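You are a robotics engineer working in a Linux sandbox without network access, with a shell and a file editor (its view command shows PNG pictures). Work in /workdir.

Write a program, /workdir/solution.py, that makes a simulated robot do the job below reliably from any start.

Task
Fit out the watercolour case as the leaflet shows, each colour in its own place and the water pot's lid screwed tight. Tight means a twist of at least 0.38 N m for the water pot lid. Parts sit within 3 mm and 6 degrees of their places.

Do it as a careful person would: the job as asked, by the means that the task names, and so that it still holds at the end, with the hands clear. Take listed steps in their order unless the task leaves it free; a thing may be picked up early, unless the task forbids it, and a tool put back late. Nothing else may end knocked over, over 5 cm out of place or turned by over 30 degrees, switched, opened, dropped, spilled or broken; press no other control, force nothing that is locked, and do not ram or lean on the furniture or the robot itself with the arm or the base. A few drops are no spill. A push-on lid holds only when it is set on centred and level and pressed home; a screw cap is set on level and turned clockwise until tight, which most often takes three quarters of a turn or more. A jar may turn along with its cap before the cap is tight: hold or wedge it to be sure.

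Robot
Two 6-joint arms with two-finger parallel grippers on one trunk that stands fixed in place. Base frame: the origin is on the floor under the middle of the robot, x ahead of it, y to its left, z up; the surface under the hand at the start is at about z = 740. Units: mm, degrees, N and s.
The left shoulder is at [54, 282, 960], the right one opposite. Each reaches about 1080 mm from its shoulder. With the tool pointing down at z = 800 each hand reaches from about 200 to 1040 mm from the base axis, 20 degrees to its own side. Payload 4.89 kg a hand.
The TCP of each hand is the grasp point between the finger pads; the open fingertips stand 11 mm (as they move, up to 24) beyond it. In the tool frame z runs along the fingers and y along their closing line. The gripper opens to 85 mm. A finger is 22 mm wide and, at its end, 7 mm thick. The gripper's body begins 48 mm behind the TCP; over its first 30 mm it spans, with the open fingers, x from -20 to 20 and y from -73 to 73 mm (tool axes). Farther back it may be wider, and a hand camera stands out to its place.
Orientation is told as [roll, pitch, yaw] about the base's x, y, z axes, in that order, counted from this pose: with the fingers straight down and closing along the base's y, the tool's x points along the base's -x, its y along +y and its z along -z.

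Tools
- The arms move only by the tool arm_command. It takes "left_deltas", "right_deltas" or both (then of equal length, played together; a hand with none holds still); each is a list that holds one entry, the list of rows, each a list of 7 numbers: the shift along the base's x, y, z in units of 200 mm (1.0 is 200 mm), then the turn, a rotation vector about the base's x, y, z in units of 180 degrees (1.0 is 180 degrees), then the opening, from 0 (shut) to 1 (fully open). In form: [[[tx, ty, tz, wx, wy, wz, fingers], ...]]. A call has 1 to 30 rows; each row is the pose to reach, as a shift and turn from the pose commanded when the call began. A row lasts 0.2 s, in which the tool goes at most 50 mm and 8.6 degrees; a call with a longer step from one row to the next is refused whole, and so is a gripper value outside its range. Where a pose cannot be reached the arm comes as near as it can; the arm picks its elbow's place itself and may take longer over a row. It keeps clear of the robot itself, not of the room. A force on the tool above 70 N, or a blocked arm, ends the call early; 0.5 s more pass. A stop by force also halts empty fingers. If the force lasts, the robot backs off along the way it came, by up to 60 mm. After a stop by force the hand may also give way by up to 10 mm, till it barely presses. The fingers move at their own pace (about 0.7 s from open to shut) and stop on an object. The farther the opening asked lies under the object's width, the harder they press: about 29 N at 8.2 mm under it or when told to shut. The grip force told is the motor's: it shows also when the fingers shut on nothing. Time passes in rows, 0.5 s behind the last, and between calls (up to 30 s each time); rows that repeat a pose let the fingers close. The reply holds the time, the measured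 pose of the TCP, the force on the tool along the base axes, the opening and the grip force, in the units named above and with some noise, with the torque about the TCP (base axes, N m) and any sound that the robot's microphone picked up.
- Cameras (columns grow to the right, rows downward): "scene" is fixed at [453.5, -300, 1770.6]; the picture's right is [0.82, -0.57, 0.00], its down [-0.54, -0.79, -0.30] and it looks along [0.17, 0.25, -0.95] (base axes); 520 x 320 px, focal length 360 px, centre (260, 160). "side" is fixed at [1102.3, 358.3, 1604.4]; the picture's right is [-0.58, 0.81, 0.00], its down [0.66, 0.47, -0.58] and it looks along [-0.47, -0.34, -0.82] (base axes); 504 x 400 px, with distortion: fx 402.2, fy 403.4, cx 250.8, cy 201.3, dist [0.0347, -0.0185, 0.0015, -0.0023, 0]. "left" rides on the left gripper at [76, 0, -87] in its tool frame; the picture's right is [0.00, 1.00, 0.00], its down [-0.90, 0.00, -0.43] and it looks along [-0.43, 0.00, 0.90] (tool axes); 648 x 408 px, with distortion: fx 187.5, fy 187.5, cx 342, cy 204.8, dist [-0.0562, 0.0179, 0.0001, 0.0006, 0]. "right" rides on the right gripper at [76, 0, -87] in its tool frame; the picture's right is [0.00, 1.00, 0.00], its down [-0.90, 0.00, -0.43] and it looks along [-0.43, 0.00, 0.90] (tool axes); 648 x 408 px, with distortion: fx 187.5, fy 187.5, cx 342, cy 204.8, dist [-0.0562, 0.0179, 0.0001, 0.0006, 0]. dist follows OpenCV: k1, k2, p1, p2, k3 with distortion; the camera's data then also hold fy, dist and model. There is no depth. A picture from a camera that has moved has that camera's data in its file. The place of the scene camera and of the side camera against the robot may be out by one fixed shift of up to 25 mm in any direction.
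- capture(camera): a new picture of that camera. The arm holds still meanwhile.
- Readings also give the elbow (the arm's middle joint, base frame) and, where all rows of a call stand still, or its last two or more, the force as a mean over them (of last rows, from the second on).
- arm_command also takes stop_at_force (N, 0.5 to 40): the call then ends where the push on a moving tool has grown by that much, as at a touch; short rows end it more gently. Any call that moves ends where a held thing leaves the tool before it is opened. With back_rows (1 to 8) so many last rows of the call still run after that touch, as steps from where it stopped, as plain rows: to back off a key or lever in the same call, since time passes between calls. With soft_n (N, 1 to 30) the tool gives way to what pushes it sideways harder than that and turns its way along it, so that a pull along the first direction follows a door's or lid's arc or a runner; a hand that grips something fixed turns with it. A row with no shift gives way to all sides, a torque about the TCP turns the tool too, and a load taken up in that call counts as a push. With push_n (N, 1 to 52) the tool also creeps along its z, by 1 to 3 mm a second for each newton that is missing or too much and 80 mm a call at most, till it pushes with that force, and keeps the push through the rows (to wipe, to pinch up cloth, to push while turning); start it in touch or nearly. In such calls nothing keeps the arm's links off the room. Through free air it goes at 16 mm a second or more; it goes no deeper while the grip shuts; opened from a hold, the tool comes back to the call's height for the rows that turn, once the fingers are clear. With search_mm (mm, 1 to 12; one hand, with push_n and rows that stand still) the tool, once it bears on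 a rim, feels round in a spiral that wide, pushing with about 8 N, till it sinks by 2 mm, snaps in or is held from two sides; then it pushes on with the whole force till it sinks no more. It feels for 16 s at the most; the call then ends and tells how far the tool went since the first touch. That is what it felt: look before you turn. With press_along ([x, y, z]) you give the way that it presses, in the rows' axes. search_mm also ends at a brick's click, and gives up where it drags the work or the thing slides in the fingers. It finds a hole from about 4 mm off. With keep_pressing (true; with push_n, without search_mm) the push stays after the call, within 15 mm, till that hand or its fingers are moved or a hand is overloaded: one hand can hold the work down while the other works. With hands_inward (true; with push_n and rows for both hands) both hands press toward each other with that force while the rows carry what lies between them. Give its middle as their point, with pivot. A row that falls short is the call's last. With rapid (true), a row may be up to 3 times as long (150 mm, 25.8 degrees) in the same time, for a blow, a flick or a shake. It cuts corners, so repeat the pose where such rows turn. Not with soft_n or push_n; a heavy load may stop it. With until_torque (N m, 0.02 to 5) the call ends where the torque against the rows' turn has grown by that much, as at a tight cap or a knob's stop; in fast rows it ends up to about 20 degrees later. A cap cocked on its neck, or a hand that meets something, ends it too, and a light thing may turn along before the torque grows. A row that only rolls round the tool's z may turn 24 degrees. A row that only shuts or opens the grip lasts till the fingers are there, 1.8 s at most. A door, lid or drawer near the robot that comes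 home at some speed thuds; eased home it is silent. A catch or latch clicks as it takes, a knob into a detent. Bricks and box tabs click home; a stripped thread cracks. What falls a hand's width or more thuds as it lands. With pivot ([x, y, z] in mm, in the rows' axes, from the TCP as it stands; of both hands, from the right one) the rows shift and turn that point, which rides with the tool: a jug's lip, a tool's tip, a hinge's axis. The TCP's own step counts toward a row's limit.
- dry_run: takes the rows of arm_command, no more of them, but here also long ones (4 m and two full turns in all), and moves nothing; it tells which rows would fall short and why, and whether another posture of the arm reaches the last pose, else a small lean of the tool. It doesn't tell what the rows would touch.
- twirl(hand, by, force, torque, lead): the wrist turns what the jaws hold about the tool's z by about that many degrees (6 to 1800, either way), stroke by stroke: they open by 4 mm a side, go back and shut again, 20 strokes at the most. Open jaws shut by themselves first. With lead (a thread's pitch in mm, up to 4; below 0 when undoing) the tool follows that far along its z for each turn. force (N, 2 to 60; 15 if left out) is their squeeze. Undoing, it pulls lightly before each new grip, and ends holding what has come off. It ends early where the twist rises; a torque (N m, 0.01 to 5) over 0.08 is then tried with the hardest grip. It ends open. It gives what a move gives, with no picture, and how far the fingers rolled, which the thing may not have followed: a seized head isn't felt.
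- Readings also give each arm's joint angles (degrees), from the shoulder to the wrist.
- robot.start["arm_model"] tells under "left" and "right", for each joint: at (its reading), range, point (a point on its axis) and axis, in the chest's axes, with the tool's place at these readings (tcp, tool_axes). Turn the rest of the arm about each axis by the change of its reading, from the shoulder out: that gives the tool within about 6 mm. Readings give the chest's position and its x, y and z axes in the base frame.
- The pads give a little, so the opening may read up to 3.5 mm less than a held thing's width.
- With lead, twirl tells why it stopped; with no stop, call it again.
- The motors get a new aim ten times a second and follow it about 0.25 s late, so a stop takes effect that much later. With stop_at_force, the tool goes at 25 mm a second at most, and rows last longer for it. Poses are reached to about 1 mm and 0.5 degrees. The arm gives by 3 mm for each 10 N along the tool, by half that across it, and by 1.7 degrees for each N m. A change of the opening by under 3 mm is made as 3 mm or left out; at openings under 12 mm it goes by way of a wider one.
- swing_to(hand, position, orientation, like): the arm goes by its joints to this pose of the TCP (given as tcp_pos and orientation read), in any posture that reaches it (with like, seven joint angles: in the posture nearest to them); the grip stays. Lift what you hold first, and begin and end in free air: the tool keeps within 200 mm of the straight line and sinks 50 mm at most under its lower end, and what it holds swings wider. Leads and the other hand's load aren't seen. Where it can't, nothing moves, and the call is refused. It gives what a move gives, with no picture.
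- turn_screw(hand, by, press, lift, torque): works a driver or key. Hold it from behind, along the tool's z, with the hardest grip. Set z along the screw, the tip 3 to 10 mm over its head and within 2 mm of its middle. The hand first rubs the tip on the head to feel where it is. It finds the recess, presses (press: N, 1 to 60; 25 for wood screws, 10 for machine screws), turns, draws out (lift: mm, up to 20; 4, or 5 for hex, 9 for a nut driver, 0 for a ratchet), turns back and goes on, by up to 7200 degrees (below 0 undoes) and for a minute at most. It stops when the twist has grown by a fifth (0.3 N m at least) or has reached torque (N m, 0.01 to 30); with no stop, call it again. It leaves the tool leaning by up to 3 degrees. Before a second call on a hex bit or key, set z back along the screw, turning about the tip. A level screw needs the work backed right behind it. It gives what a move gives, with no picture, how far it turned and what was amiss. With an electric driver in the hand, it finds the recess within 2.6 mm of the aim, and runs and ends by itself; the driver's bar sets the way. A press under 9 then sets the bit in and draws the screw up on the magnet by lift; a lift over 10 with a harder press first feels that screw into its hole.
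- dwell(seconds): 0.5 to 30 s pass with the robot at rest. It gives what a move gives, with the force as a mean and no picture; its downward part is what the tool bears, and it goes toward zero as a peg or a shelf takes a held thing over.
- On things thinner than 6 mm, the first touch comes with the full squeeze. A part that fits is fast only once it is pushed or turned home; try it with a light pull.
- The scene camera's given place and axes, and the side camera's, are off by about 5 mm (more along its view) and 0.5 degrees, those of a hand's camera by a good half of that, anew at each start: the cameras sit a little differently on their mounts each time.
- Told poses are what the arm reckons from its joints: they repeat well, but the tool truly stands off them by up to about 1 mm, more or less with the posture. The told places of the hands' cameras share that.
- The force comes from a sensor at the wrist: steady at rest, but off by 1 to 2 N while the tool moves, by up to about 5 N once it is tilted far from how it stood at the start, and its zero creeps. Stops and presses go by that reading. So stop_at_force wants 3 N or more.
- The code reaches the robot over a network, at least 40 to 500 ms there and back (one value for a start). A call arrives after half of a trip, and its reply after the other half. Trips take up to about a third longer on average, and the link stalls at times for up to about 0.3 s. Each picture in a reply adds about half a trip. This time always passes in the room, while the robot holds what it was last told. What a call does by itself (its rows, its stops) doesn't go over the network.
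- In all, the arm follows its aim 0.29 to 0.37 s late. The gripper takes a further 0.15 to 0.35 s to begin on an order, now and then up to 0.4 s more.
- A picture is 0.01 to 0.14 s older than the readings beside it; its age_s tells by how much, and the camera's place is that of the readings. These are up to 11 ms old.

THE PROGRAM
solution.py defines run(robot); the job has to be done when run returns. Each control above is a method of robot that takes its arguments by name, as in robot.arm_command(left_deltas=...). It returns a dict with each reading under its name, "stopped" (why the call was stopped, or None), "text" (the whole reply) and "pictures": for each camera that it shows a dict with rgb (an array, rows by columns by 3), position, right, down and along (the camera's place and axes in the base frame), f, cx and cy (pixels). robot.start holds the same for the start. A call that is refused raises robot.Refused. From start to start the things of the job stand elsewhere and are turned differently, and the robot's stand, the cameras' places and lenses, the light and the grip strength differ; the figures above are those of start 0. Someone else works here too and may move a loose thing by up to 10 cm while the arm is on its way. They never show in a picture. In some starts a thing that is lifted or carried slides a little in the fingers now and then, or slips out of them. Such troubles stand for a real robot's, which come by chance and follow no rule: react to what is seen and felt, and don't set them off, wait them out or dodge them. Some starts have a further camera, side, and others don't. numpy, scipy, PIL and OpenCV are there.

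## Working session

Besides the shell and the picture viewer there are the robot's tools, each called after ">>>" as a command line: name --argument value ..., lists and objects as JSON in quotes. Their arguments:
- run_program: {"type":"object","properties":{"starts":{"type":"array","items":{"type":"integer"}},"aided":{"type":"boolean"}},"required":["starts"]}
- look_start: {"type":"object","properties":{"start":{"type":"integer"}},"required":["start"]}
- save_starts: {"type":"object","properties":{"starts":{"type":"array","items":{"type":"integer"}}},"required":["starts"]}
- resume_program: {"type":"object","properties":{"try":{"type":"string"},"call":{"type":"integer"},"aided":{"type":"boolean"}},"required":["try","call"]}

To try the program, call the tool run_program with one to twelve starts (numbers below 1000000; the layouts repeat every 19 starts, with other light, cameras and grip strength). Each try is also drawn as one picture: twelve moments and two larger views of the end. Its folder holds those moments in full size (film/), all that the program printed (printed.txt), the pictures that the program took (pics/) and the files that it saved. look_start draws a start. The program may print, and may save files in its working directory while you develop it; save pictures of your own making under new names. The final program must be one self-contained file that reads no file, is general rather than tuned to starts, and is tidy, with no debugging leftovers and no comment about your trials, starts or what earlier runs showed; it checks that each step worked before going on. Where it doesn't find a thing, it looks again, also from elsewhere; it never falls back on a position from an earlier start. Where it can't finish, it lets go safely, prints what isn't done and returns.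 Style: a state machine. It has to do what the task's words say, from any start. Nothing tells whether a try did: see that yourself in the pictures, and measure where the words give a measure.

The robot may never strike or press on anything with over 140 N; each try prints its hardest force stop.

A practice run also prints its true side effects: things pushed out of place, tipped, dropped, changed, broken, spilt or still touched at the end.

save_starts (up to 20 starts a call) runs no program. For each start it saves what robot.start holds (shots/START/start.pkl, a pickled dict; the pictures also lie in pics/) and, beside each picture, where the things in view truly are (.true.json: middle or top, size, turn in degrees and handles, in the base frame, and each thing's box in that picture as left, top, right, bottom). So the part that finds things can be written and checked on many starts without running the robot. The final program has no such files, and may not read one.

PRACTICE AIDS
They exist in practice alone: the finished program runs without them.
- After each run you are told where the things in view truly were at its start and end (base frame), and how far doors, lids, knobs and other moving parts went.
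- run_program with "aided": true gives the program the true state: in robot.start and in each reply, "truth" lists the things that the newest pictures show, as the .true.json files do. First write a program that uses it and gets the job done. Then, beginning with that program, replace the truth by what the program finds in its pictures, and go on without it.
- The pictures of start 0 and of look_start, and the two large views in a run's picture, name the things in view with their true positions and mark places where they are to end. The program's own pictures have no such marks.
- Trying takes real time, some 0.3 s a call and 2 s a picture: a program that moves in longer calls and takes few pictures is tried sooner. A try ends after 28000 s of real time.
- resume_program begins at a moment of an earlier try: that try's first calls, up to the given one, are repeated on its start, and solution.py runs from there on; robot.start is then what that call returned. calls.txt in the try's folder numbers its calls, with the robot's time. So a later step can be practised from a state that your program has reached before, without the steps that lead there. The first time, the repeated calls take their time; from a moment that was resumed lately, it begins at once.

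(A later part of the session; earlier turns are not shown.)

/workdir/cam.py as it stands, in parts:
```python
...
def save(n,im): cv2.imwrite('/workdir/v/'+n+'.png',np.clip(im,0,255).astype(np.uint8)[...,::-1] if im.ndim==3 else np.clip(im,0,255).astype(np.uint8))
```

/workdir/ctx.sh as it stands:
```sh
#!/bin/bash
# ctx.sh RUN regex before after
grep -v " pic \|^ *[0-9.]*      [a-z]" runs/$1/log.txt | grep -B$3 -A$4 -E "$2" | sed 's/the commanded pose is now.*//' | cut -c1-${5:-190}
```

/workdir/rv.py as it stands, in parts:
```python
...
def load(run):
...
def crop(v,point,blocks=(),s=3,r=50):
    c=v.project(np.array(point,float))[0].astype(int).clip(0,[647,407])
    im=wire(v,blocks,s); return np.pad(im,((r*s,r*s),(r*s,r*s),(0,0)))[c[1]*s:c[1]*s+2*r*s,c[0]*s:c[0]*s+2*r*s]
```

```bash
cd /workdir && cat src/4_vision.py; cat t_rail.py; cat railset.py; cat mk.py; cat chaos.py
```

```text
# ---------------------------------------------------------------- seeing

FINGER_ROW = 224


def sample(image, pixels):
    """The image at these (column, row) places."""
    at = [pixels[..., 1], pixels[..., 0]]
    if image.ndim == 2:
        return map_coordinates(image, at, np.float32, order=1, mode='nearest')
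    return np.stack([sample(image[..., c], pixels) for c in range(image.shape[2])], -1)


def edge_field(rgb):
    """Edge directions as doubled-angle vectors: long at a clear edge, whatever its polarity."""
    r, g, b = cv2.split(np.log(cv2.GaussianBlur(np.float32(rgb), (0, 0), 0.7) + 25))
    total = 0
    for channel in ((r + g + b) / 3, 1.5 * (r - b), 2 * g - r - b):
        dy, dx = np.gradient(channel)
        total = total + (dx + 1j * dy) ** 2
    peak = cv2.dilate(np.abs(total).astype(np.float32), np.ones((3, 3)))
    return (total / (peak + 0.035 ** 2)).astype(np.complex64)


class View:
    """One picture with its camera, the boxes of the hand in front of it, and the mat's colour."""

    def __init__(self, picture, mount, blocks, wood):
        u, _, vt = np.linalg.svd(np.array([picture['right'], picture['down'], picture['along']], float).T)
        self.told = shift(picture['position'])
        self.told[:3, :3] = u @ vt
        self.focal = np.array([picture['f'], picture.get('fy', picture['f'])])
        self.centre = np.array([picture['cx'], picture['cy']])
        self.dist = picture.get('dist', np.zeros(5))
        self.rgb = np.ascontiguousarray(picture['rgb'], np.uint8)
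        self.blocks, self.wood = blocks, wood
        self.maps = {}
        self.mount(mount)

    def mount(self, correction):
        self.pose = self.told @ correction
        self.eye = place_of(self.pose)

    def project(self, points):
        """Pixels of the points, and which of them lie in the picture."""
        local = (points - self.eye) @ self.pose[:3, :3]
        depth = np.maximum(local[..., 2], 1)
        x, y = local[..., 0] / depth, local[..., 1] / depth
        k1, k2, p1, p2, k3 = self.dist
        r2 = np.minimum(x * x + y * y, 4)
        gain = 1 + r2 * (k1 + r2 * (k2 + r2 * k3))
        bent = np.stack([x * gain + 2 * p1 * x * y + p2 * (r2 + 2 * x * x),
                         y * gain + 2 * p2 * x * y + p1 * (r2 + 2 * y * y)], -1)
        pixels = bent * self.focal + self.centre
        (rows, columns, _), column, row = self.rgb.shape, pixels[..., 0], pixels[..., 1]
        inside = (r2 < 2.4) & (depth > 15) & (column > 4) & (row > 4) & (column < columns - 5) & (row < rows - 5)
        return pixels, inside

    def slope(self, points):
        """Pixels per mm along the base's axes, as N x 2 x 3."""
        pixels = self.project(points[:, None] + 0.05 * np.eye(4, 3))[0]
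        return (pixels[:, :3] - pixels[:, 3:]).swapaxes(1, 2) / 0.05

    def sees(self, points):
        points = np.atleast_2d(points)
        return self.project(points)[1] & ~hidden(self.eye, points, self.blocks)

    def colour(self, points):
        return np.median(sample(self.rgb, self.project(points)[0]), 0)

    def ceiling(self):
        """The level at which each channel clips."""
        if 'ceiling' not in self.maps:
            self.maps['ceiling'] = np.percentile(self.rgb[::2, ::2].reshape(-1, 3), 99.9, axis=0)
        return self.maps['ceiling']

    def tint(self, name):
        if name not in self.maps:
            r, g, b = cv2.split(cv2.GaussianBlur(np.float32(self.rgb), (0, 0), 0.6))
            wr, wg, wb = map(float, self.wood)
            if name == 'wood':
                value = r - 0.8 * b
            elif name == 'white':
                value = 1.5 * (np.minimum(np.minimum(r, g), b) - 0.7 * wb / wr * np.maximum(np.maximum(r, g), b))
            elif name == 'grey':
                value = 150 * np.log((b + 3) / (r + 3) * wr / wb).clip(0, 0.4) * (4 * r / wr - 1.6).clip(0, 1)
            elif name == 'red':
                value = wg / wr * r - g
            elif name == 'yellow':
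                value = np.maximum(1.5 * (wb / wg * g - b), 2.5 * (np.minimum(r, g) - 220))
            else:
                value = 1.5 * (b - wb / wr * r)
            self.maps[name] = value
        return self.maps[name]

    def edges_at(self, pixels):
        """The edge field at pixels that are given as complex numbers."""
        if 'edges' not in self.maps:
            self.maps['edges'] = edge_field(self.rgb)
        rows, columns = self.rgb.shape[:2]
        return self.maps['edges'][np.clip(pixels.imag + 0.5, 0, rows - 1).astype(int),
                                  np.clip(pixels.real + 0.5, 0, columns - 1).astype(int)]


def match_edges(shape, pose, view, reach, blocks):
    """Seeks the shape's edges in a view, within reach pixels of where the pose puts them.

    Gives the points in sight, their pixel shift per mm, the offsets found and which were found.
    """
    step = shape.steps(pose[None], view.eye)[0]
    points = carry(pose, shape.points[step != 0])
    tangents = shape.tangents[step != 0] @ pose[:3, :3].T * step[step != 0, None]
    sight = points - view.eye
    margin = np.linalg.norm(sight, axis=1, keepdims=True) / view.focal[0]
    outside = points - 2 * margin * unit(np.cross(tangents, sight))
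    pixels, keep = view.project(points)
    if shape.blocks:
        keep &= ~hidden(view.eye, outside + sight, view.blocks + blocks + moved(pose, shape.blocks))
        keep &= ~hidden(view.eye, points - 0.5 * unit(sight), moved(pose, shape.blocks))
    else:
        keep &= ~hidden(view.eye, outside - 2 * unit(sight), view.blocks + blocks)
    points, pixels = points[keep], pixels[keep]
    slope = view.slope(points)
    along = unit(np.einsum('nij,nj->ni', slope, tangents[keep]))
    across = along[:, ::-1] * [1, -1]
    stations = np.arange(-reach - 1, reach + 1.01, 0.5)
    strip = pixels[:, None, None] + stations[:, None, None] * across[:, None, None] \
        + np.array([-1, 0, 1])[:, None] * along[:, None, None]
    profile = sample(view.tint(shape.tint), strip).mean(2)
    rise, stations = profile[:, 2:] - profile[:, :-2], stations[1:-1]
    before, middle, after = rise[:, :-2], rise[:, 1:-1], rise[:, 2:]
    peaks = (middle >= before) & (middle >= after) & (middle > 2.5)
    best = np.argmax(peaks * np.sqrt(np.abs(middle)) * np.exp(-(stations[1:-1] / reach) ** 2), 1)
    a, b, c, found = (m[np.arange(len(best)), best] for m in (before, middle, after, peaks))
    offsets = stations[best + 1] + 0.25 * (a - c) / np.minimum(a - 2 * b + c, -1e-6)
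    return points, np.einsum('ni,nij->nj', across, slope), np.where(found, offsets, 0), found


def rigid_rows(points, gains, frame):
    """Pixel shifts per mm and per degree of a motion in this frame."""
    gains = gains @ frame[:3, :3]
    return np.hstack([gains, np.radians(np.cross(carry(inverse(frame), points), gains))])


def motion(vector):
    return shift(vector[:3]) @ turn(vector[3:])


def robust_step(rows, offsets, state, spread, scale):
    """The change of state that explains the offsets, with outliers weighed down."""
    prior = np.diag(1 / np.square(spread))
    change, weights = np.zeros(len(state)), 1 / (1 + (offsets / (2 * scale)) ** 2)
    for _ in range(5):
        weighed = rows.T * weights
        change = np.linalg.solve(weighed @ rows + prior, weighed @ offsets - prior @ state)
        weights = 1 / (1 + ((offsets - rows @ change) / scale) ** 2)
    return change


def fit(shape, pose, views, spread, blocks=(), axes=np.eye(4), reaches=(4, 3, 2, 2)):
    """Refines a pose; spread tells how free it is along and about the axes.

    Gives the pose and the share of the shape's edges that are seen where it puts them.
    """
    frame = put_at(axes, place_of(pose))
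    start, state, share = inverse(frame) @ pose, np.zeros(6), 0.0
    for reach in reaches if views else ():
        matches = [match_edges(shape, pose, view, reach, list(blocks)) for view in views]
        points, gains, offsets, found = (np.concatenate(m) for m in zip(*matches))
        if found.sum() < 8:
            return pose, 0.0
        rows = rigid_rows(points[found], gains[found], put_at(frame, place_of(pose)))
        change = robust_step(rows, offsets[found], state, spread, reach / 4)
        state += change
        pose = frame @ motion(state) @ start
        share = np.exp(-(offsets[found] - rows @ change) ** 2).sum() / (len(found) + 4)
    return pose, share


def best_of(fits):
    return max(fits, key=lambda result: result[1])


def calibrate(case, views):
    """Finds the case and how the camera sits on its mount, from views in differing attitudes."""
    spread = [30, 30, 0.3, 0.02, 0.02, 10, 1, 1, 1, 0.1, 0.1, 0.1]
    start, state, share = case, np.zeros(12), 0.0
    for reach in (9, 7, 5, 4, 3, 2, 2):
        rows, offsets, total = [], [], 0
        for view in views:
            points, gains, offset, found = match_edges(CASE, case, view, reach, [])
            rows.append(np.hstack([rigid_rows(points, gains, case), -rigid_rows(points, gains, view.pose)])[found])
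            offsets.append(offset[found])
            total += len(found)
        rows, offsets = np.vstack(rows), np.concatenate(offsets)
        change = robust_step(rows, offsets, state, spread, reach / 4)
        state += change
        case, mount = start @ motion(state[:6]), motion(state[6:])
        for view in views:
            view.mount(mount)
        share = np.exp(-(offsets - rows @ change) ** 2).sum() / (total + 4)
    return case, mount, share


def has_hue(colours, wood, hues):
    """Which colours differ from wood and lie in these ranges."""
    logs = np.log((colours + 3.0) / wood)
    green, blue = logs[..., 1] - logs[..., 0], logs[..., 2] - logs[..., 0]
    fits = np.hypot(green, blue) > 0.2
    for value, (low, high) in zip((green, blue, logs[..., 2]), hues):
        fits &= (low < value) & (value < high)
    return fits


def plan_maps(views, area, z, cell, hues):
    """The views' edges on a level plane, and where they show these hues; columns run along x, rows along y."""
    x0, x1, y0, y1 = area
    x, y = np.meshgrid(np.arange(x0, x1, cell), np.arange(y0, y1, cell))
    points = np.stack([x, y, np.full(x.shape, z)], -1)
    edges, patches, weights = 0, np.zeros(x.shape), 1e-3
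    for view in views:
        pixels, inside = view.project(points)
        inside &= pixels[..., 1] < FINGER_ROW
        sight = points - view.eye
        weight = inside * (200 * sight[..., 2] / np.einsum('ijk,ijk->ij', sight, sight)) ** 2
        picture = cv2.remap(view.rgb, pixels.astype(np.float32), None, cv2.INTER_LINEAR,
                            borderMode=cv2.BORDER_REPLICATE)
        edges, weights = edges + weight * edge_field(picture), weights + weight
        if hues:
            patches += weight * has_hue(picture, view.wood, hues)
    return edges / weights, patches / weights


def spot(shape, views, area, heights, yaws, cell, hues=None):
    """Yields poses of an upright shape whose origin lies at one of these heights, the likeliest first."""
    step = shape.steps(np.eye(4)[None], Z * 1e5)[0]
    upper = (step != 0) & (shape.points[:, 2] > shape.points[step != 0, 2].max() - 11)
    points, tangents = shape.points[upper], shape.tangents[upper]
    radius = int(np.linalg.norm(points[:, :2], axis=1).max() / cell) + 1
    girth, scores = np.abs(points[:, :2]).max(0).min(), []
    for z in heights:
        field, patches = plan_maps(views, area, z + points[:, 2].mean(), cell, hues)
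        parts = [cv2.GaussianBlur(part.astype(np.float32), (0, 0), 1.0) for part in (field.real, field.imag)]
        bonus = 0.25 * cv2.GaussianBlur(np.float32(patches), (0, 0), 0.7 * girth / cell)
        for yaw in yaws:
            column, row = np.round(carry(spin(yaw), points)[:, :2] / cell).astype(int).T + radius
            kernel = np.zeros((2 * radius + 1,) * 2, np.complex64)
            np.add.at(kernel, (row, column), -(carry(spin(yaw), tangents) @ [1, 1j, 0]) ** 2 / len(points))
            scores.append(bonus + sum(cv2.filter2D(part, -1, k.copy(), borderType=cv2.BORDER_CONSTANT)
                                      for part, k in zip(parts, (kernel.real, kernel.imag))))
    best, which, options = np.max(scores, 0), np.argmax(scores, 0), list(itertools.product(heights, yaws))
    while best.max() > 0:
        row, column = np.unravel_index(best.argmax(), best.shape)
        z, yaw = options[which[row, column]]
        yield shift(area[0] + column * cell, area[2] + row * cell, z) @ spin(yaw)
        cv2.circle(best, (int(column), int(row)), int(20 / cell), -1.0, -1)
from s73 import *
from multiprocessing import Pool
D=pickle.load(open('cache/railset.pkl','rb'))
def one(o):
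    t=o['truth']; vs=[Lazy(e)['view'] for e in o['es']]; sc=scene_of(o['es'][0]); c=np.array(t['centre']); cls='mat' if c[2]<754 else 'seat' if c[2]==761 else 'odd'
    rails=sc.of_kind(RAIL); p=rails[0]; q=rails[1]
    p.pose=q.pose=None; p.seated=q.seated=False
    for x in o['others'] or [dict(centre=place_of(P_),yaw=yaw_of(P_)) for n_,P_,s_,_ in o['es'][0]['parts'][:2] if P_ is not None and np.linalg.norm(place_of(P_)-c)>45]: q.pose=shift(x['centre'])@spin(x['yaw']); q.seated=abs(x['centre'][2]-761)<1
    rng=np.random.default_rng(o['ns'][0]); t0=time.time()
    if o['state']=='seek':
        f=sc.discover(p.step,vs,1); r=(f[0].share,f[0].pose) if f else None
    else:
        g=shift(c+rng.normal(0,1.2,3))@spin(t['yaw']+rng.normal(0,1))
        tl=min(t['tilt'],180-t['tilt'])
        if tl>4: g=max((g@turn(tl*np.array([np.cos(a),np.sin(a),0])) for a in np.radians(range(0,360,15))),key=lambda h:fit(RAIL.shape,h,vs,[1,1,1,.5,.5,1])[1])
        r=sc.sight(p,g,vs)[:2]
    if r is None: return o['run'],o['ns'][0],o['state'],cls,t,None,time.time()-t0
    e=(place_of(r[1])-c)@spin(t['yaw'])[:3,:3]; ye=wrap(np.degrees(np.arctan2(r[1][1,0],r[1][0,0]))-t['yaw'],180)
    return o['run'],o['ns'][0],o['state'],cls,t,np.r_[e,ye,tilt_of(r[1])-t['tilt'],r[0]],time.time()-t0
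if __name__=='__main__':
    R=Pool(2).map(one,D); G={}
    for run,n,st,cls,t,e,dt in R:
        bad=e is None or np.abs(e[:3]).max()>2.6 or abs(e[4])>8 or e[5]<.45
        G.setdefault((st,cls),[]).append(None if bad else e)
        if bad: print(run,n,st,cls,t['centre'],t['tilt'],None if e is None else e.round(2),'%.0fs'%dt)
    for k,g in sorted(G.items()):
        a=np.array([e for e in g if e is not None] or [np.zeros(6)]); print(k,len(a),'/',len(g),'rms',np.sqrt((a[:,:5]**2).mean(0)),'share',np.percentile(a[:,5],[0,50]))
from s73 import *
out=[]
for d in sorted(glob.glob('runs/02[2467]_start*')):
    run=d.split('/')[1]
    try: V=load(run)
    except Exception as x: print(run,x); continue
    groups=[]
    for n,e in V.items():
        if e['state'] in('seek','look') and e['truth'] and e['part'] and 'rail' in e['part']:
            g=groups[-1] if groups else None
            if g and V[g[-1]]['state']==e['state'] and n-g[-1]<=3 and not(e['state']=='look' and len(g)==2): g.append(n)
            else: groups.append([n])
    seen={}
    for g in groups:
        g=g[:4]
        if len(g)<2 or np.ptp([place_of(V[n]['tool']) for n in g],axis=0).max()>200: continue
        e=V[g[0]]; T={tuple(t['centre']):t for n in g for t in V[n]['truth'] if 'rail' in t['name']}
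        if not T: continue
        aim=np.mean([place_of(V[n]['tool']) for n in g[-1:]],0) if e['state']=='look' else np.mean([V[n]['view'].eye for n in g],0)+[20,0,0]
        t=min(T.values(),key=lambda t:np.linalg.norm(np.array(t['centre'][:2])-aim[:2]))
        if np.linalg.norm(np.array(t['centre'][:2])-aim[:2])>125: continue
        key=(e['state'],tuple(np.round(np.array(t['centre'])/4)))
        seen[key]=seen.get(key,0)+1
        if seen[key]>2 or (t['centre'][2] in(753,761) and t['tilt']==0 and run[:3]!='027' and hash((int(run[-3:]),g[0]))%3): continue
        out.append(dict(run=run,ns=g,state=e['state'],truth=t,others=[o for o in T.values() if o is not t],es=[dict(V[n]) for n in g]))
pickle.dump(out,open('cache/railset.pkl','wb'))
import collections; print(collections.Counter((o['state'],'mat' if o['truth']['centre'][2]<754 else 'seat' if o['truth']['centre'][2]==761 else 'odd') for o in out))
import glob,sys,os
import re
def text(): return re.sub(r'\n{4,}','\n\n\n',re.sub(r'(\n# -{20,} .*\n)\n(?=\n?(class|def|@))',r'\1\n',''.join(open(f).read().strip('\n')+'\n\n\n' for f in sorted(glob.glob('/workdir/src/[0-9]*.py'))))).rstrip()+'\n'
t='/workdir/.M%d'%os.getpid(); open(t,'w').write(text()); os.replace(t,'/workdir/M.py')
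if len(sys.argv)>1:
    open('/workdir/solution.py','w').write(text()+''.join(open(f).read() for f in sys.argv[1:] if f!='final'))


# ======== dev: let go of parts on the way, to exercise the recovery
_ac=_R.arm_command; _done={}; _rng=[]
def _chaos(s,**k):
    j=_S['job']; h='left' if 'left_deltas' in k else 'right'; rows=k[h+'_deltas'][0]
    if not _rng: _rng.append(np.random.default_rng(int(np.asarray(s.start['pictures']['scene']['rgb']).sum())))
    g=_rng[0]
    if _S['state']=='bring' and j.holding and h==j.plan.arm.name and len(k)==1 and len(rows)>5 and j.part.step.name not in _done:
        _done[j.part.step.name]=1
        if g.random()<(0.15 if j.part.kind is PAN else 0.8):
            n=int(g.integers(1,len(rows)-3)); rows=[list(r) for r in rows[:n+3]]
            for r in rows[n:]: r[6]=min(1,(j.plan.grip.width+14)/85)
            r=dict(_ac(s,**{h+'_deltas':[rows]})); r['stopped']='TEST DROP'; return r
    return _ac(s,**k)
_R.arm_command=_chaos
```

```bash
cd /workdir && mv src src_wip && cp -r src_026 src && python mk.py final && rm -r src && mv src_wip src && python mk.py && tail -5 solution.py && grep -c chaos solution.py; awk 'length>120' solution.py
```

```text
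        return None


def run(robot):
    Job(robot).run()
0
```

>>> run_program --starts '[220,221]'

```text
start 220: the program ran to its end; ended at 1157 s after 521 calls; force stops 0; side effects: none; picture: runs/028_start220/film.png
truly, at the start (base frame, mm): watercolour case middle [715.0, 40.0, 760.0], turned -90.0 degrees; pan rail middle [578.0, -314.0, 753.0], turned 80.0 degrees; white paint pan middle [749.0, 248.0, 756.0], turned 116.0 degrees; yellow paint pan middle [562.0, 210.0, 756.0], turned 115.0 degrees; orange paint pan middle [529.0, 423.0, 752.0], turned 109.0 degrees; red paint pan middle [799.0, 508.0, 747.0], turned -169.0 degrees; pink paint pan middle [712.0, 426.0, 756.0], turned -132.0 degrees; purple paint pan middle [667.0, 292.0, 756.0], turned 160.0 degrees; pan rail middle [650.0, -245.0, 753.0], turned -90.0 degrees; blue paint pan middle [622.0, 541.0, 747.0], turned -95.0 degrees; teal paint pan middle [568.0, 164.0, 756.0], turned 45.0 degrees; green paint pan middle [576.0, 256.0, 756.0], turned 98.0 degrees; beige paint pan middle [687.0, 541.0, 747.0], turned 48.0 degrees; brown paint pan middle [785.0, 437.0, 756.0], turned 124.0 degrees; black paint pan middle [713.0, 296.0, 756.0], turned 97.0 degrees; china mixing dish middle [752.0, -360.0, 756.0], turned -94.0 degrees
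truly, at the end (base frame, mm): watercolour case middle [715.0, 40.0, 760.0], turned -90.0 degrees; pan rail middle [700.0, 96.0, 761.0], turned 90.0 degrees; white paint pan middle [760.0, 160.0, 767.0], turned 90.0 degrees; yellow paint pan middle [760.0, 134.0, 767.0], turned 90.0 degrees; orange paint pan middle [760.0, 109.0, 767.0], turned 90.0 degrees; red paint pan middle [761.0, 83.0, 767.0], turned 90.0 degrees; pink paint pan middle [761.0, 57.0, 767.0], turned -90.0 degrees; purple paint pan middle [761.0, 31.0, 767.0], turned 90.0 degrees; pan rail middle [760.0, 96.0, 761.0], turned -90.0 degrees; blue paint pan middle [700.0, 161.0, 767.0], turned -90.0 degrees; teal paint pan middle [700.0, 135.0, 767.0], turned 90.0 degrees; green paint pan middle [700.0, 109.0, 767.0], turned 90.0 degrees; beige paint pan middle [700.0, 83.0, 767.0], turned 90.0 degrees; brown paint pan middle [699.0, 57.0, 767.0], turned -90.0 degrees; black paint pan middle [699.0, 31.0, 767.0], turned 90.0 degrees; china mixing dish middle [698.0, -48.0, 764.0], turned -90.0 degrees
Setback with the beige pan: it is not where it was seen
The case is fitted out.

start 221: the program ran to its end; ended at 1180 s after 693 calls; force stops 0; side effects: palette brown is still touched; picture: runs/028_start221/film.png
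truly, at the start (base frame, mm): watercolour case middle [665.0, -60.0, 760.0], turned -90.0 degrees; pan rail middle [530.0, -345.0, 753.0], turned -90.0 degrees; white paint pan middle [668.0, 164.0, 756.0], turned -1.0 degrees; yellow paint pan middle [475.0, 268.0, 747.0], turned 23.0 degrees; orange paint pan middle [538.0, 314.0, 756.0], turned -64.0 degrees; red paint pan middle [587.0, 139.0, 756.0], turned 56.0 degrees; pink paint pan middle [643.0, 386.0, 751.0], turned 164.0 degrees; purple paint pan middle [481.0, 34.0, 752.0], turned 53.0 degrees; pan rail middle [599.0, -322.0, 753.0], turned 103.0 degrees; blue paint pan middle [740.0, 381.0, 747.0], turned 89.0 degrees; teal paint pan middle [710.0, 271.0, 756.0], turned 32.0 degrees; green paint pan middle [743.0, 324.0, 756.0], turned 94.0 degrees; beige paint pan middle [555.0, 207.0, 756.0], turned 177.0 degrees; brown paint pan middle [651.0, 116.0, 756.0], turned 91.0 degrees; black paint pan middle [483.0, 389.0, 747.0], turned -48.0 degrees; china mixing dish middle [662.0, -471.0, 756.0], turned -177.0 degrees
truly, at the end (base frame, mm): watercolour case middle [705.0, -86.0, 760.0], turned -90.0 degrees; pan rail middle [690.0, -31.0, 761.0], turned -90.0 degrees; white paint pan middle [749.0, 34.0, 767.0], turned 90.0 degrees; yellow paint pan middle [749.0, 8.0, 767.0], turned 90.0 degrees; orange paint pan middle [749.0, -18.0, 767.0], turned -90.0 degrees; red paint pan middle [749.0, -43.0, 767.0], turned 90.0 degrees; pink paint pan middle [749.0, -69.0, 767.0], turned 90.0 degrees; purple paint pan middle [749.0, -95.0, 767.0], turned 90.0 degrees; pan rail middle [750.0, -30.0, 761.0], turned 90.0 degrees; blue paint pan middle [689.0, 33.0, 767.0], turned 90.0 degrees; teal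 paint pan middle [689.0, 7.0, 767.0], turned -90.0 degrees; green paint pan middle [689.0, -19.0, 767.0], turned 90.0 degrees; beige paint pan middle [689.0, -44.0, 767.0], turned 90.0 degrees; brown paint pan middle [690.0, -70.0, 766.0], turned 90.0 degrees; black paint pan middle [689.0, -96.0, 767.0], turned -90.0 degrees; china mixing dish middle [688.0, -174.0, 764.0], turned -90.0 degrees
r arm); the commanded pose is now the measured one
Setback with the shut water pot: stopped in row 1 (left hand): the arm was blocked (hand on the other arm); the commanded pose is now the measured one
Setback with the shut water pot: stopped in row 4 (left hand): the arm was blocked (hand on the other arm); the commanded pose is now the measured one
Setback with the shut water pot: stopped in row 3 (left hand): the arm was blocked (hand on the other arm); the commanded pose is now the measured one
Setback with the shut water pot: stopped in row 3 (left hand): the arm was blocked (hand on the other arm); the commanded pose is now the measured one
Setback with the shut water pot: stopped in row 3 (left hand): the arm was blocked (hand on the other arm); the commanded pose is now the measured one
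Setback with the shut water pot: stopped in row 3 (left hand): the arm was blocked (hand on the other arm); the commanded pose is now the measured one
Setback with the shut water pot: stopped in row 2 (left hand): the arm was blocked (hand on the other arm); the commanded pose is now the measured one
Setback with the shut water pot: stopped in row 4 (left hand): the arm was blocked (hand on the other arm); the commanded pose is now the measured one
Setback with the shut water pot: stopped in row 1 (left hand): the arm was blocked (hand on the other arm); the commanded pose is now the measured one
Setback with the shut water pot: stopped in row 4 (left hand): the arm was blocked (hand on the other arm); the commanded pose is now the measured one
Setback with the shut water pot: stopped in row 3 (left hand): the arm was blocked (hand on the other arm); the commanded pose is now the measured one
Setback with the shut water pot: stopped in row 4 (left hand): the arm was blocked (hand on the other arm); the commanded pose is now the measured one
Setback with the shut water pot: stopped in row 4 (left hand): the arm was blocked (hand on the other arm); the commanded pose is now the measured one
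Setback with the shut water pot: stopped in row 1 (left hand): the arm was blocked (hand on the other arm); the commanded pose is now the measured one
Setback with the shut water pot: stopped in row 4 (left hand): the arm was blocked (hand on the other arm); the commanded pose is now the measured one
Setback with the shut water pot: stopped in row 4 (left hand): the arm was blocked (hand on the other arm); the commanded pose is now the measured one
Not done: shut water pot, brush.
```

```bash
cd /workdir && cat runs/028_start221/printed.txt | cut -c1-220 | head -20; ls runs/028_start221; grep -n -i "block\|stopped" runs/028_start221/calls.txt | head -10; sed -n 1,5p runs/028_start221/calls.txt | cut -c1-300
```

```text
Setback with the blue pan: stopped in row 5 (left hand): the held thing left the tool; the commanded pose is now the measured one
Setback with the dish: stopped in row 8 (right hand): the held thing left the tool; the commanded pose is now the measured one
Setback with the shut water pot: stopped in row 1 (right hand): the held thing left the tool; the commanded pose is now the measured one
Setback with the shut water pot: stopped in row 9 (left hand): the arm was blocked (forearm on something outside); the commanded pose is now the measured one
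Setback with the shut water pot: stopped in row 7 (left hand): the arm was blocked (forearm on something outside); the commanded pose is now the measured one
Setback with the shut water pot: stopped in row 8 (left hand): the arm was blocked (forearm on something outside); the commanded pose is now the measured one
Setback with the shut water pot: stopped in row 8 (left hand): the arm was blocked (forearm on something outside); the commanded pose is now the measured one
Setback with the shut water pot: stopped in row 8 (left hand): the arm was blocked (forearm on something outside); the commanded pose is now the measured one
Setback with the shut water pot: stopped in row 8 (left hand): the arm was blocked (forearm on something outside); the commanded pose is now the measured one
Setback with the shut water pot: stopped in row 8 (left hand): the arm was blocked (forearm on something outside); the commanded pose is now the measured one
Setback with the shut water pot: stopped in row 8 (left hand): the arm was blocked (forearm on something outside); the commanded pose is now the measured one
Setback with the shut water pot: stopped in row 8 (left hand): the arm was blocked (forearm on something outside); the commanded pose is now the measured one
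Setback with the shut water pot: stopped in row 8 (left hand): the arm was blocked (forearm on something outside); the commanded pose is now the measured one
Setback with the shut water pot: stopped in row 7 (left hand): the arm was blocked (forearm on something outside); the commanded pose is now the measured one
Setback with the shut water pot: stopped in row 7 (left hand): the arm was blocked (forearm on something outside); the commanded pose is now the measured one
Setback with the shut water pot: stopped in row 7 (left hand): the arm was blocked (forearm on something outside); the commanded pose is now the measured one
Setback with the shut water pot: stopped in row 5 (left hand): the arm was blocked (forearm on something outside); the commanded pose is now the measured one
Setback with the shut water pot: stopped in row 5 (left hand): the arm was blocked (forearm on something outside); the commanded pose is now the measured one
Setback with the shut water pot: stopped in row 5 (left hand): the arm was blocked (forearm on something outside); the commanded pose is now the measured one
Setback with the shut water pot: stopped in row 4 (left hand): the arm was blocked (forearm on something outside); the commanded pose is now the measured one
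calls.txt
film
film.png
pics
printed.txt
solution.py
1 1.9 s arm_command
2 3.6 s arm_command
3 3.7 s capture
4 7.1 s arm_command
5 7.2 s capture
```

View /workdir/runs/028_start221/film.png

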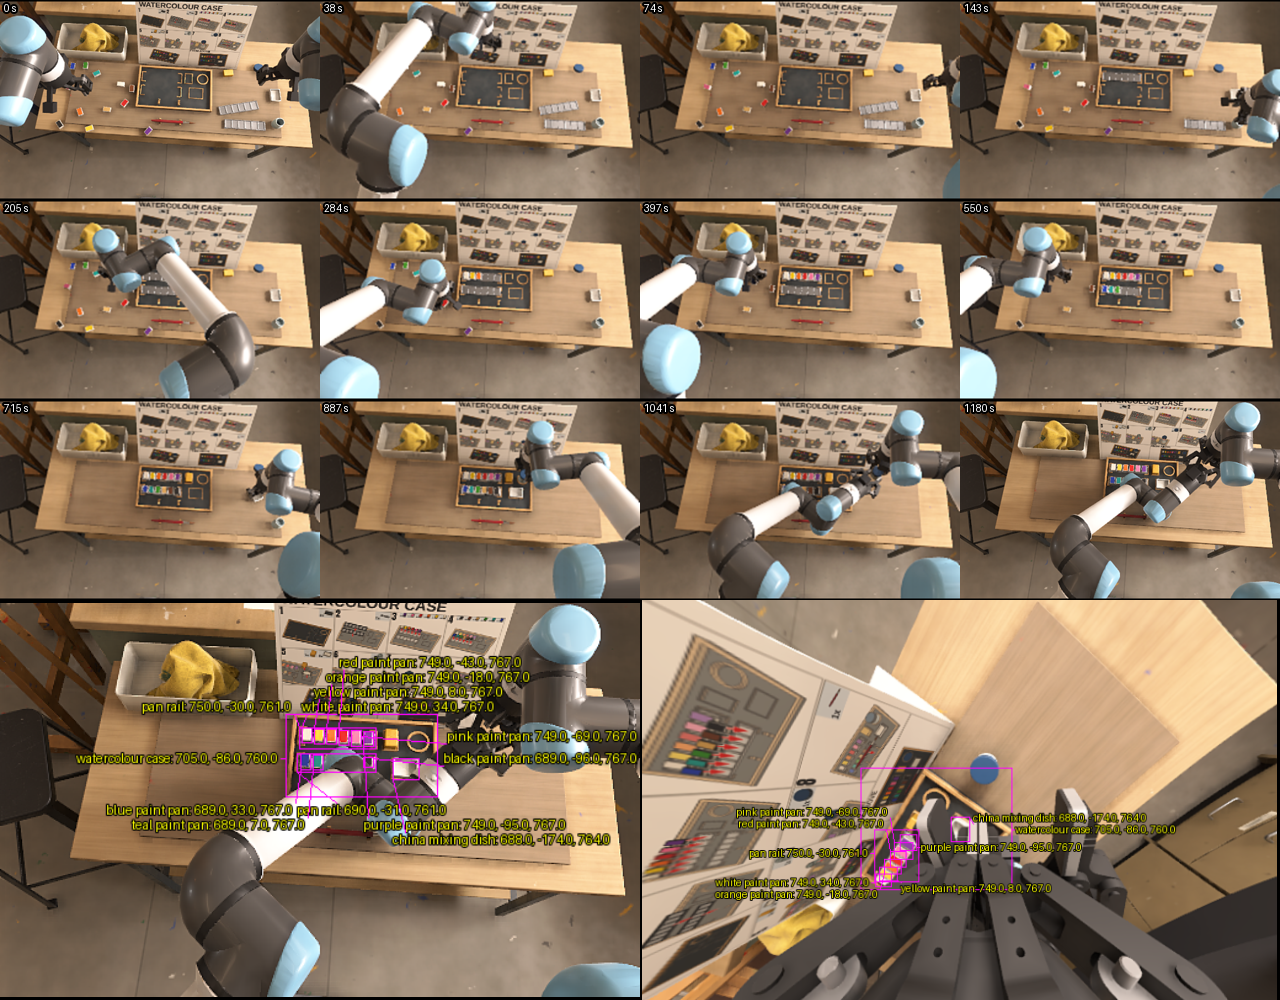

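```bash
cd /workdir && awk '$2>985 && $2<1090' runs/028_start221/calls.txt | tr '\n' ';' | cut -c1-4000; echo; ls runs/028_start221/film runs/028_start221/pics | tail -30; ls -la --time-style=full-iso runs/028_start220 runs/028_start221 | cut -c1-120; cat shim.py; uptime
```

```text
578 986.3 s arm_command;579 988.5 s arm_command;580 992.4 s arm_command;581 993.9 s arm_command;582 996.6 s arm_command;583 998.8 s arm_command;584 1002.7 s arm_command;585 1004.2 s arm_command;586 1006.9 s arm_command;587 1009.1 s arm_command;588 1013.0 s arm_command;589 1014.8 s arm_command;590 1017.5 s arm_command;591 1019.6 s arm_command;592 1023.6 s arm_command;593 1025.1 s arm_command;594 1027.8 s arm_command;595 1030.9 s arm_command;596 1034.8 s arm_command;597 1036.3 s arm_command;598 1039.0 s arm_command;599 1041.4 s arm_command;600 1045.2 s arm_command;601 1046.3 s arm_command;602 1047.4 s arm_command;603 1048.9 s arm_command;604 1051.7 s arm_command;605 1053.8 s arm_command;606 1054.7 s arm_command;607 1055.8 s arm_command;608 1057.0 s arm_command;609 1058.1 s arm_command;610 1059.2 s arm_command;611 1060.3 s arm_command;612 1061.4 s arm_command;613 1062.9 s arm_command;614 1064.4 s arm_command;615 1066.2 s arm_command;616 1068.2 s arm_command;617 1069.3 s arm_command;618 1072.5 s arm_command;619 1073.6 s arm_command;620 1076.4 s arm_command;621 1077.5 s arm_command;622 1080.3 s arm_command;623 1081.5 s arm_command;624 1084.3 s arm_command;625 1085.4 s arm_command;626 1088.3 s arm_command;627 1089.4 s arm_command;

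465_right.json
465_right.png
467_right.json
467_right.png
469_right.json
469_right.png
471_right.json
471_right.png
473_right.json
473_right.png
475_right.json
475_right.png
482_right.json
482_right.png
487_right.json
487_right.png
489_right.json
489_right.png
491_right.json
491_right.png
505_right.json
505_right.png
510_right.json
510_right.png
512_right.json
512_right.png
514_right.json
514_right.png
521_right.json
521_right.png
runs/028_start220:
total 1804
drwxr-xr-x   4 agent agent    4096 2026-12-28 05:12:35.540684125 +0000 .
drwxr-xr-x 123 agent agent    4096 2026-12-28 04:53:49.040734714 +0000 ..
-rw-r--r--   1 agent agent   11829 1970-01-01 00:00:00.000000000 +0000 calls.txt
drwxr-xr-x   2 agent agent    4096 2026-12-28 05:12:35.500684126 +0000 film
-rw-r--r--   1 agent agent 1699748 1970-01-01 00:00:00.000000000 +0000 film.png
drwxr-xr-x   2 agent agent   12288 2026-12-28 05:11:41.061434522 +0000 pics
-rw-r--r--   1 agent agent      80 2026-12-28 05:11:46.279433700 +0000 printed.txt
-rw-r--r--   1 agent agent  103575 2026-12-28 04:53:48.716720267 +0000 solution.py

runs/028_start221:
total 1856
drwxr-xr-x   4 agent agent    4096 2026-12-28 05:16:27.500673707 +0000 .
drwxr-xr-x 123 agent agent    4096 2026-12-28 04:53:49.040734714 +0000 ..
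-rw-r--r--   1 agent agent   15995 1970-01-01 00:00:00.000000000 +0000 calls.txt
drwxr-xr-x   2 agent agent    4096 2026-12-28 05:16:27.444673710 +0000 film
-rw-r--r--   1 agent agent 1742915 1970-01-01 00:00:00.000000000 +0000 film.png
drwxr-xr-x   2 agent agent   12288 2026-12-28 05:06:57.324743715 +0000 pics
-rw-r--r--   1 agent agent    6737 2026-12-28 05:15:31.473327888 +0000 printed.txt
-rw-r--r--   1 agent agent  103575 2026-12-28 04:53:49.049649361 +0000 solution.py


# ======== dev shim
import pickle as _pk, time as _tm, traceback as _tb
_log=open('log.txt','w'); _V=[]; _S={'state':'','t':0,'truth':{},'n':0}
def _L(*a): print('%6.1f'%_S['t'],*a,file=_log,flush=True)
def _p(T): return 'None' if T is None else '(%.1f %.1f %.1f|t%.1f y%.1f)'%(*place_of(T),tilt_of(T),yaw_of(T))
def _t(T): return '(%.1f %.1f %.1f|t%.1f h%.1f)'%(*place_of(T),angle_between(T[:3,2],-Z),heading_of(T))
class _R:
    def __init__(s,r): s.r=r; s.start=r.start; s.Refused=r.Refused
    def arm_command(s,**k):
        h='left' if 'left_deltas' in k else 'right'; r=s.r.arm_command(**k); _S['t']=r['t']; _S['n']+=1; rows=k[h+'_deltas'][0]
        _L('   #%d'%_S['n'],h[0],len(rows),{a:b for a,b in k.items() if 'deltas' not in a} or '','o%.0f'%(rows[-1][6]*85),r[h+'_tcp_pos'],r[h+'_orientation'],'F',r[h+'_force'],'T',r[h+'_wrist_torque'],'w',r[h+'_width'],r[h+'_grasp_force'],r['stopped'] or '',
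           ' '.join(l for l in r['text'].split('\n') if any(w in l for w in('sound','search','short','felt','heard','note'))))
        return r
    def capture(s,**k):
        r=s.r.capture(**k); _S['n']+=1; _S['truth']=r.get('truth'); _S['pic']=r['pictures'][k['camera']]; return r
_look=Arm.look
def _lk(a):
    v=_look(a); j=_S['job']; p=j.part; sc=j.scene
    _V.append(dict(note=_S.get('note'),n=_S['n'],hand=a.name,pic={**{k:x for k,x in _S['pic'].items() if k!='rgb'},'position':place_of(v.told)},mount=a.mount,wood=a.wood,tool=a.pose,width=a.width,state=_S['state'],truth=_S['truth'],
        part=p and p.step.name,case=sc and sc.case,station=sc and sc.station,parts=sc and [(q.step.name,q.pose,q.seated,q.paint) for q in sc.parts],plan=j.plan and (j.plan.grip.pose,j.plan.target,j.plan.purpose)))
    _L('   #%d pic'%_S['n'],a.name); _pk.dump(_V,open('V.pkl','wb')); return v
Arm.look=_lk
def _near(T):
    c=[t for t in (_S['truth'] or []) if 'case' not in t['name']]
    if not c or T is None: return ''
    t=min(c,key=lambda t:np.linalg.norm(t['centre']-place_of(T))); e=place_of(T)-t['centre']
    return 'TRUE %s e%s t%s y%s'%(t['name'],e.round(1),t['tilt'],t['yaw']) if np.linalg.norm(e)<25 else ''
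def _wrap(name):
    f=getattr(Job,name)
    def g(j):
        _S['state']=name; _L(name,j.part and j.part.step.name,'cpu%.0f'%_tm.process_time())
        try: r=f(j)
        except Setback as e: _L('  SETBACK',e); raise
        except ValueError: _L('  SETBACK',_tb.format_exc()); raise
        if name in('set_up','seek'):
            _L('  case',_p(j.scene.case),'mounts',[place_of(a.mount).round(1) for a in j.arms])
            for q in j.scene.parts: _L('    ',q.step.name,_p(q.pose),'%.2f'%getattr(q,'share',0),'?' if q.is_doubtful() else '','S' if q.seated else '')
        if name=='look': _L('  seen',_p(j.part.pose),'%.2f'%j.part.share,_near(j.part.pose),'plan',j.plan.arm.name,j.plan.purpose,_t(j.part.pose@j.plan.grip.pose),'>',_t(j.plan.target@j.plan.grip.pose),'w%.0f/%.0f'%j.plan.grip[1:])
        if name=='peep': _L('  shadows',j.part.cake_signs)
        return r
    setattr(Job,name,g)
for _n in 'set_up seek look peep nudge topple take bring lay seat check set_lid_on start_thread lift_pot clamp_pot tighten hand_back recover inspect finish'.split(): _wrap(_n)
_fc=Scene.follow_case
def _fcase(s,v):
    r=_fc(s,v); j=_S['job']
    if _S['state']=='bring': _L('  held',_near(j.part.pose),'case',_p(j.scene.case))
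    return r
Scene.follow_case=_fcase
_lw=Job.lower
def _lower(j,d):
    h=_lw(j,d); _L('  height %.1f'%h); return h
Job.lower=_lower
_is=Scene.is_seated
def _iss(s,p,v):
    r=_is(s,p,v)
    if not r and p.seated: _L('  NOTSEATED',p.step.name,len(v))
    return r
Scene.is_seated=_iss
def run(robot):
    j=_S['job']=Job(_R(robot))
    try: j.run()
    except Exception: _L(_tb.format_exc()); print(_tb.format_exc()[-600:])
    print('t',_S['t'],'cpu',round(_tm.process_time()))
 05:17:11 up 19:12,  0 users,  load average: 0.00, 0.00, 0.11
```

```bash
cd /workdir && awk '$1>505 && $1<580' runs/028_start221/calls.txt | sed 's/ s arm_command//' | tr '\n' ';' | cut -c1-4000; echo; ls runs/028_start221/film; python - <<'E'
import json,glob
for f in sorted(glob.glob('runs/028_start221/pics/5*.json')):
    d=json.load(open(f)); print(f[-14:],{k:d[k] for k in ('position','along')})
E
grep -h "held thing left" runs/02[2-7]*/printed.txt | sed 's/row [0-9]*/row/' | sort | uniq -c | sort -rn | head -30
```

```text
506 850.2;507 852.7;508 854.7;509 855.6;510 856.7;511 857.8;512 859.8;513 861.7;514 862.6;515 863.7;516 864.8;517 867.2;518 869.2;519 870.1;520 871.2;521 872.3;522 874.6;523 876.5;524 877.4;525 878.5;526 879.6;527 881.8;528 883.7;529 884.6;530 885.8;531 886.9;532 888.9;533 890.9;534 891.8;535 892.9;536 894.0;537 896.5;538 898.4;539 899.3;540 900.4;541 901.7;542 904.5;543 906.5;544 907.4;545 908.6;546 909.7;547 912.1;548 914.0;549 914.9;550 916.0;551 917.1;552 919.9;553 921.8;554 922.8;555 923.9;556 926.0;557 928.4;558 933.0;559 938.9;560 940.6;561 942.1;562 944.1;563 946.2;564 950.1;565 951.7;566 954.4;567 956.7;568 961.1;569 962.6;570 965.3;571 967.6;572 971.5;573 973.1;574 975.8;575 977.9;576 981.9;577 983.6;578 986.3;579 988.5;

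00_0s.png
01_38s.png
02_74s.png
03_143s.png
04_205s.png
05_284s.png
06_397s.png
07_550s.png
08_715s.png
09_887s.png
10_1041s.png
11_1180s.png
505_right.json {'position': [633.5, -174.6, 905.4], 'along': [0.4302, 0.0015, -0.9027]}
510_right.json {'position': [633.2, -174.6, 924.6], 'along': [0.4307, 0.0015, -0.9025]}
512_right.json {'position': [833.6, -447.8, 904.6], 'along': [0.0694, -0.0087, -0.9976]}
514_right.json {'position': [766.8, -411.1, 918.5], 'along': [0.0701, -0.0088, -0.9975]}
521_right.json {'position': [736.9, -246.2, 935.4], 'along': [-0.1445, 0.4072, -0.9018]}
      5 Setback with the sponge: stopped in row (right hand): the held thing left the tool; the commanded pose is now the measured one
      5 Setback with the front rail: stopped in row (right hand): the held thing left the tool; the commanded pose is now the measured one
      4 Setback with the water pot: stopped in row (right hand): the held thing left the tool; the commanded pose is now the measured one
      3 Setback with the black pan: stopped in row (left hand): the held thing left the tool; the commanded pose is now the measured one
      2 Setback with the yellow pan: stopped in row (left hand): the held thing left the tool; the commanded pose is now the measured one
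      2 Setback with the green pan: stopped in row (left hand): the held thing left the tool; the commanded pose is now the measured one
      2 Setback with the brown pan: stopped in row (left hand): the held thing left the tool; the commanded pose is now the measured one
      2 Setback with the blue pan: stopped in row (left hand): the held thing left the tool; the commanded pose is now the measured one
      1 Setback with the shut water pot: stopped in row (right hand): the held thing left the tool; the commanded pose is now the measured one
      1 Setback with the red pan: stopped in row (left hand): the held thing left the tool; the commanded pose is now the measured one
      1 Setback with the purple pan: stopped in row (left hand): the held thing left the tool; the commanded pose is now the measured one
      1 Setback with the pink pan: stopped in row (left hand): the held thing left the tool; the commanded pose is now the measured one
      1 Setback with the front rail: stopped in row (left hand): the held thing left the tool; the commanded pose is now the measured one
      1 Setback with the dish: stopped in row (right hand): the held thing left the tool; the commanded pose is now the measured one
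      1 Setback with the beige pan: stopped in row (right hand): the held thing left the tool; the commanded pose is now the measured one
      1 Setback with the back rail: stopped in row (right hand): the held thing left the tool; the commanded pose is now the measured one
```

```bash
cd /workdir && grep capture runs/028_start221/calls.txt | tail -5; awk '$1>440 && $1<562' runs/028_start221/calls.txt | awk '{printf "%s:%.1f%s ", $1, $2-p, ($4=="capture"?"C":""); p=$2}'; echo; grep -l "shut water pot: stopped" runs/02[2-7]*/printed.txt
```

```text
455 770.9 s capture
460 779.0 s capture
462 783.9 s capture
464 786.1 s capture
470 799.0 s capture
441:732.4 442:0.1C 443:4.7 444:4.1 445:3.1 446:2.2 447:1.5 448:2.0 449:4.4 450:4.1 451:3.1 452:2.2 453:1.7 454:5.3 455:0.0C 456:1.3 457:3.5 458:1.3 459:1.9 460:0.1C 461:4.8 462:0.1C 463:2.2 464:0.0C 465:1.3 466:3.1 467:1.7 468:1.7 469:5.0 470:0.1C 471:1.2 472:0.9 473:0.9 474:0.9 475:1.0 476:1.1 477:3.1 478:1.9 479:1.1 480:1.1 481:1.2 482:2.6 483:1.9 484:0.9 485:1.1 486:1.2 487:2.2 488:1.9 489:0.9 490:1.1 491:1.1 492:2.2 493:1.9 494:0.9 495:1.2 496:1.1 497:2.3 498:1.9 499:0.9 500:1.1 501:1.1 502:2.1 503:2.0 504:0.9 505:1.1 506:1.2 507:2.5 508:2.0 509:0.9 510:1.1 511:1.1 512:2.0 513:1.9 514:0.9 515:1.1 516:1.1 517:2.4 518:2.0 519:0.9 520:1.1 521:1.1 522:2.3 523:1.9 524:0.9 525:1.1 526:1.1 527:2.2 528:1.9 529:0.9 530:1.2 531:1.1 532:2.0 533:2.0 534:0.9 535:1.1 536:1.1 537:2.5 538:1.9 539:0.9 540:1.1 541:1.3 542:2.8 543:2.0 544:0.9 545:1.2 546:1.1 547:2.4 548:1.9 549:0.9 550:1.1 551:1.1 552:2.8 553:1.9 554:1.0 555:1.1 556:2.1 557:2.4 558:4.6 559:5.9 560:1.7 561:1.5 
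runs/027_start219/printed.txt
```

```bash
cd /workdir && python - <<'E'
from PIL import Image
ims=[Image.open(f'runs/028_start221/film/{n}.png') for n in ('09_887s','10_1041s','11_1180s')]
print([i.size for i in ims])
w,h=ims[0].size
o=Image.new('RGB',(1500,1000))
for k,i in enumerate(ims):
    c=i.crop((int(w*.45),int(h*.1),int(w*.95),int(h*.7))).resize((750,500),Image.LANCZOS); o.paste(c,(750*(k%2),500*(k//2)))
o.paste(Image.open('runs/028_start221/pics/521_right.png').resize((750,472)),(750,500))
o.save('v/a.png')
E
./ctx.sh 027_start219 "SETBACK.*held thing" 0 0 200 | tail -5; grep -n "shut water pot" runs/027_start219/printed.txt
```

```text
[(640, 400), (640, 400), (640, 400)]
1577.3   SETBACK stopped in row 6 (left hand): the held thing left the tool; 
--
2184.3   SETBACK stopped in row 5 (right hand): the held thing left the tool; 
32:Setback with the shut water pot: TEST DROP
33:Setback with the shut water pot: stopped in row 5 (right hand): the held thing left the tool; the commanded pose is now the measured one
```

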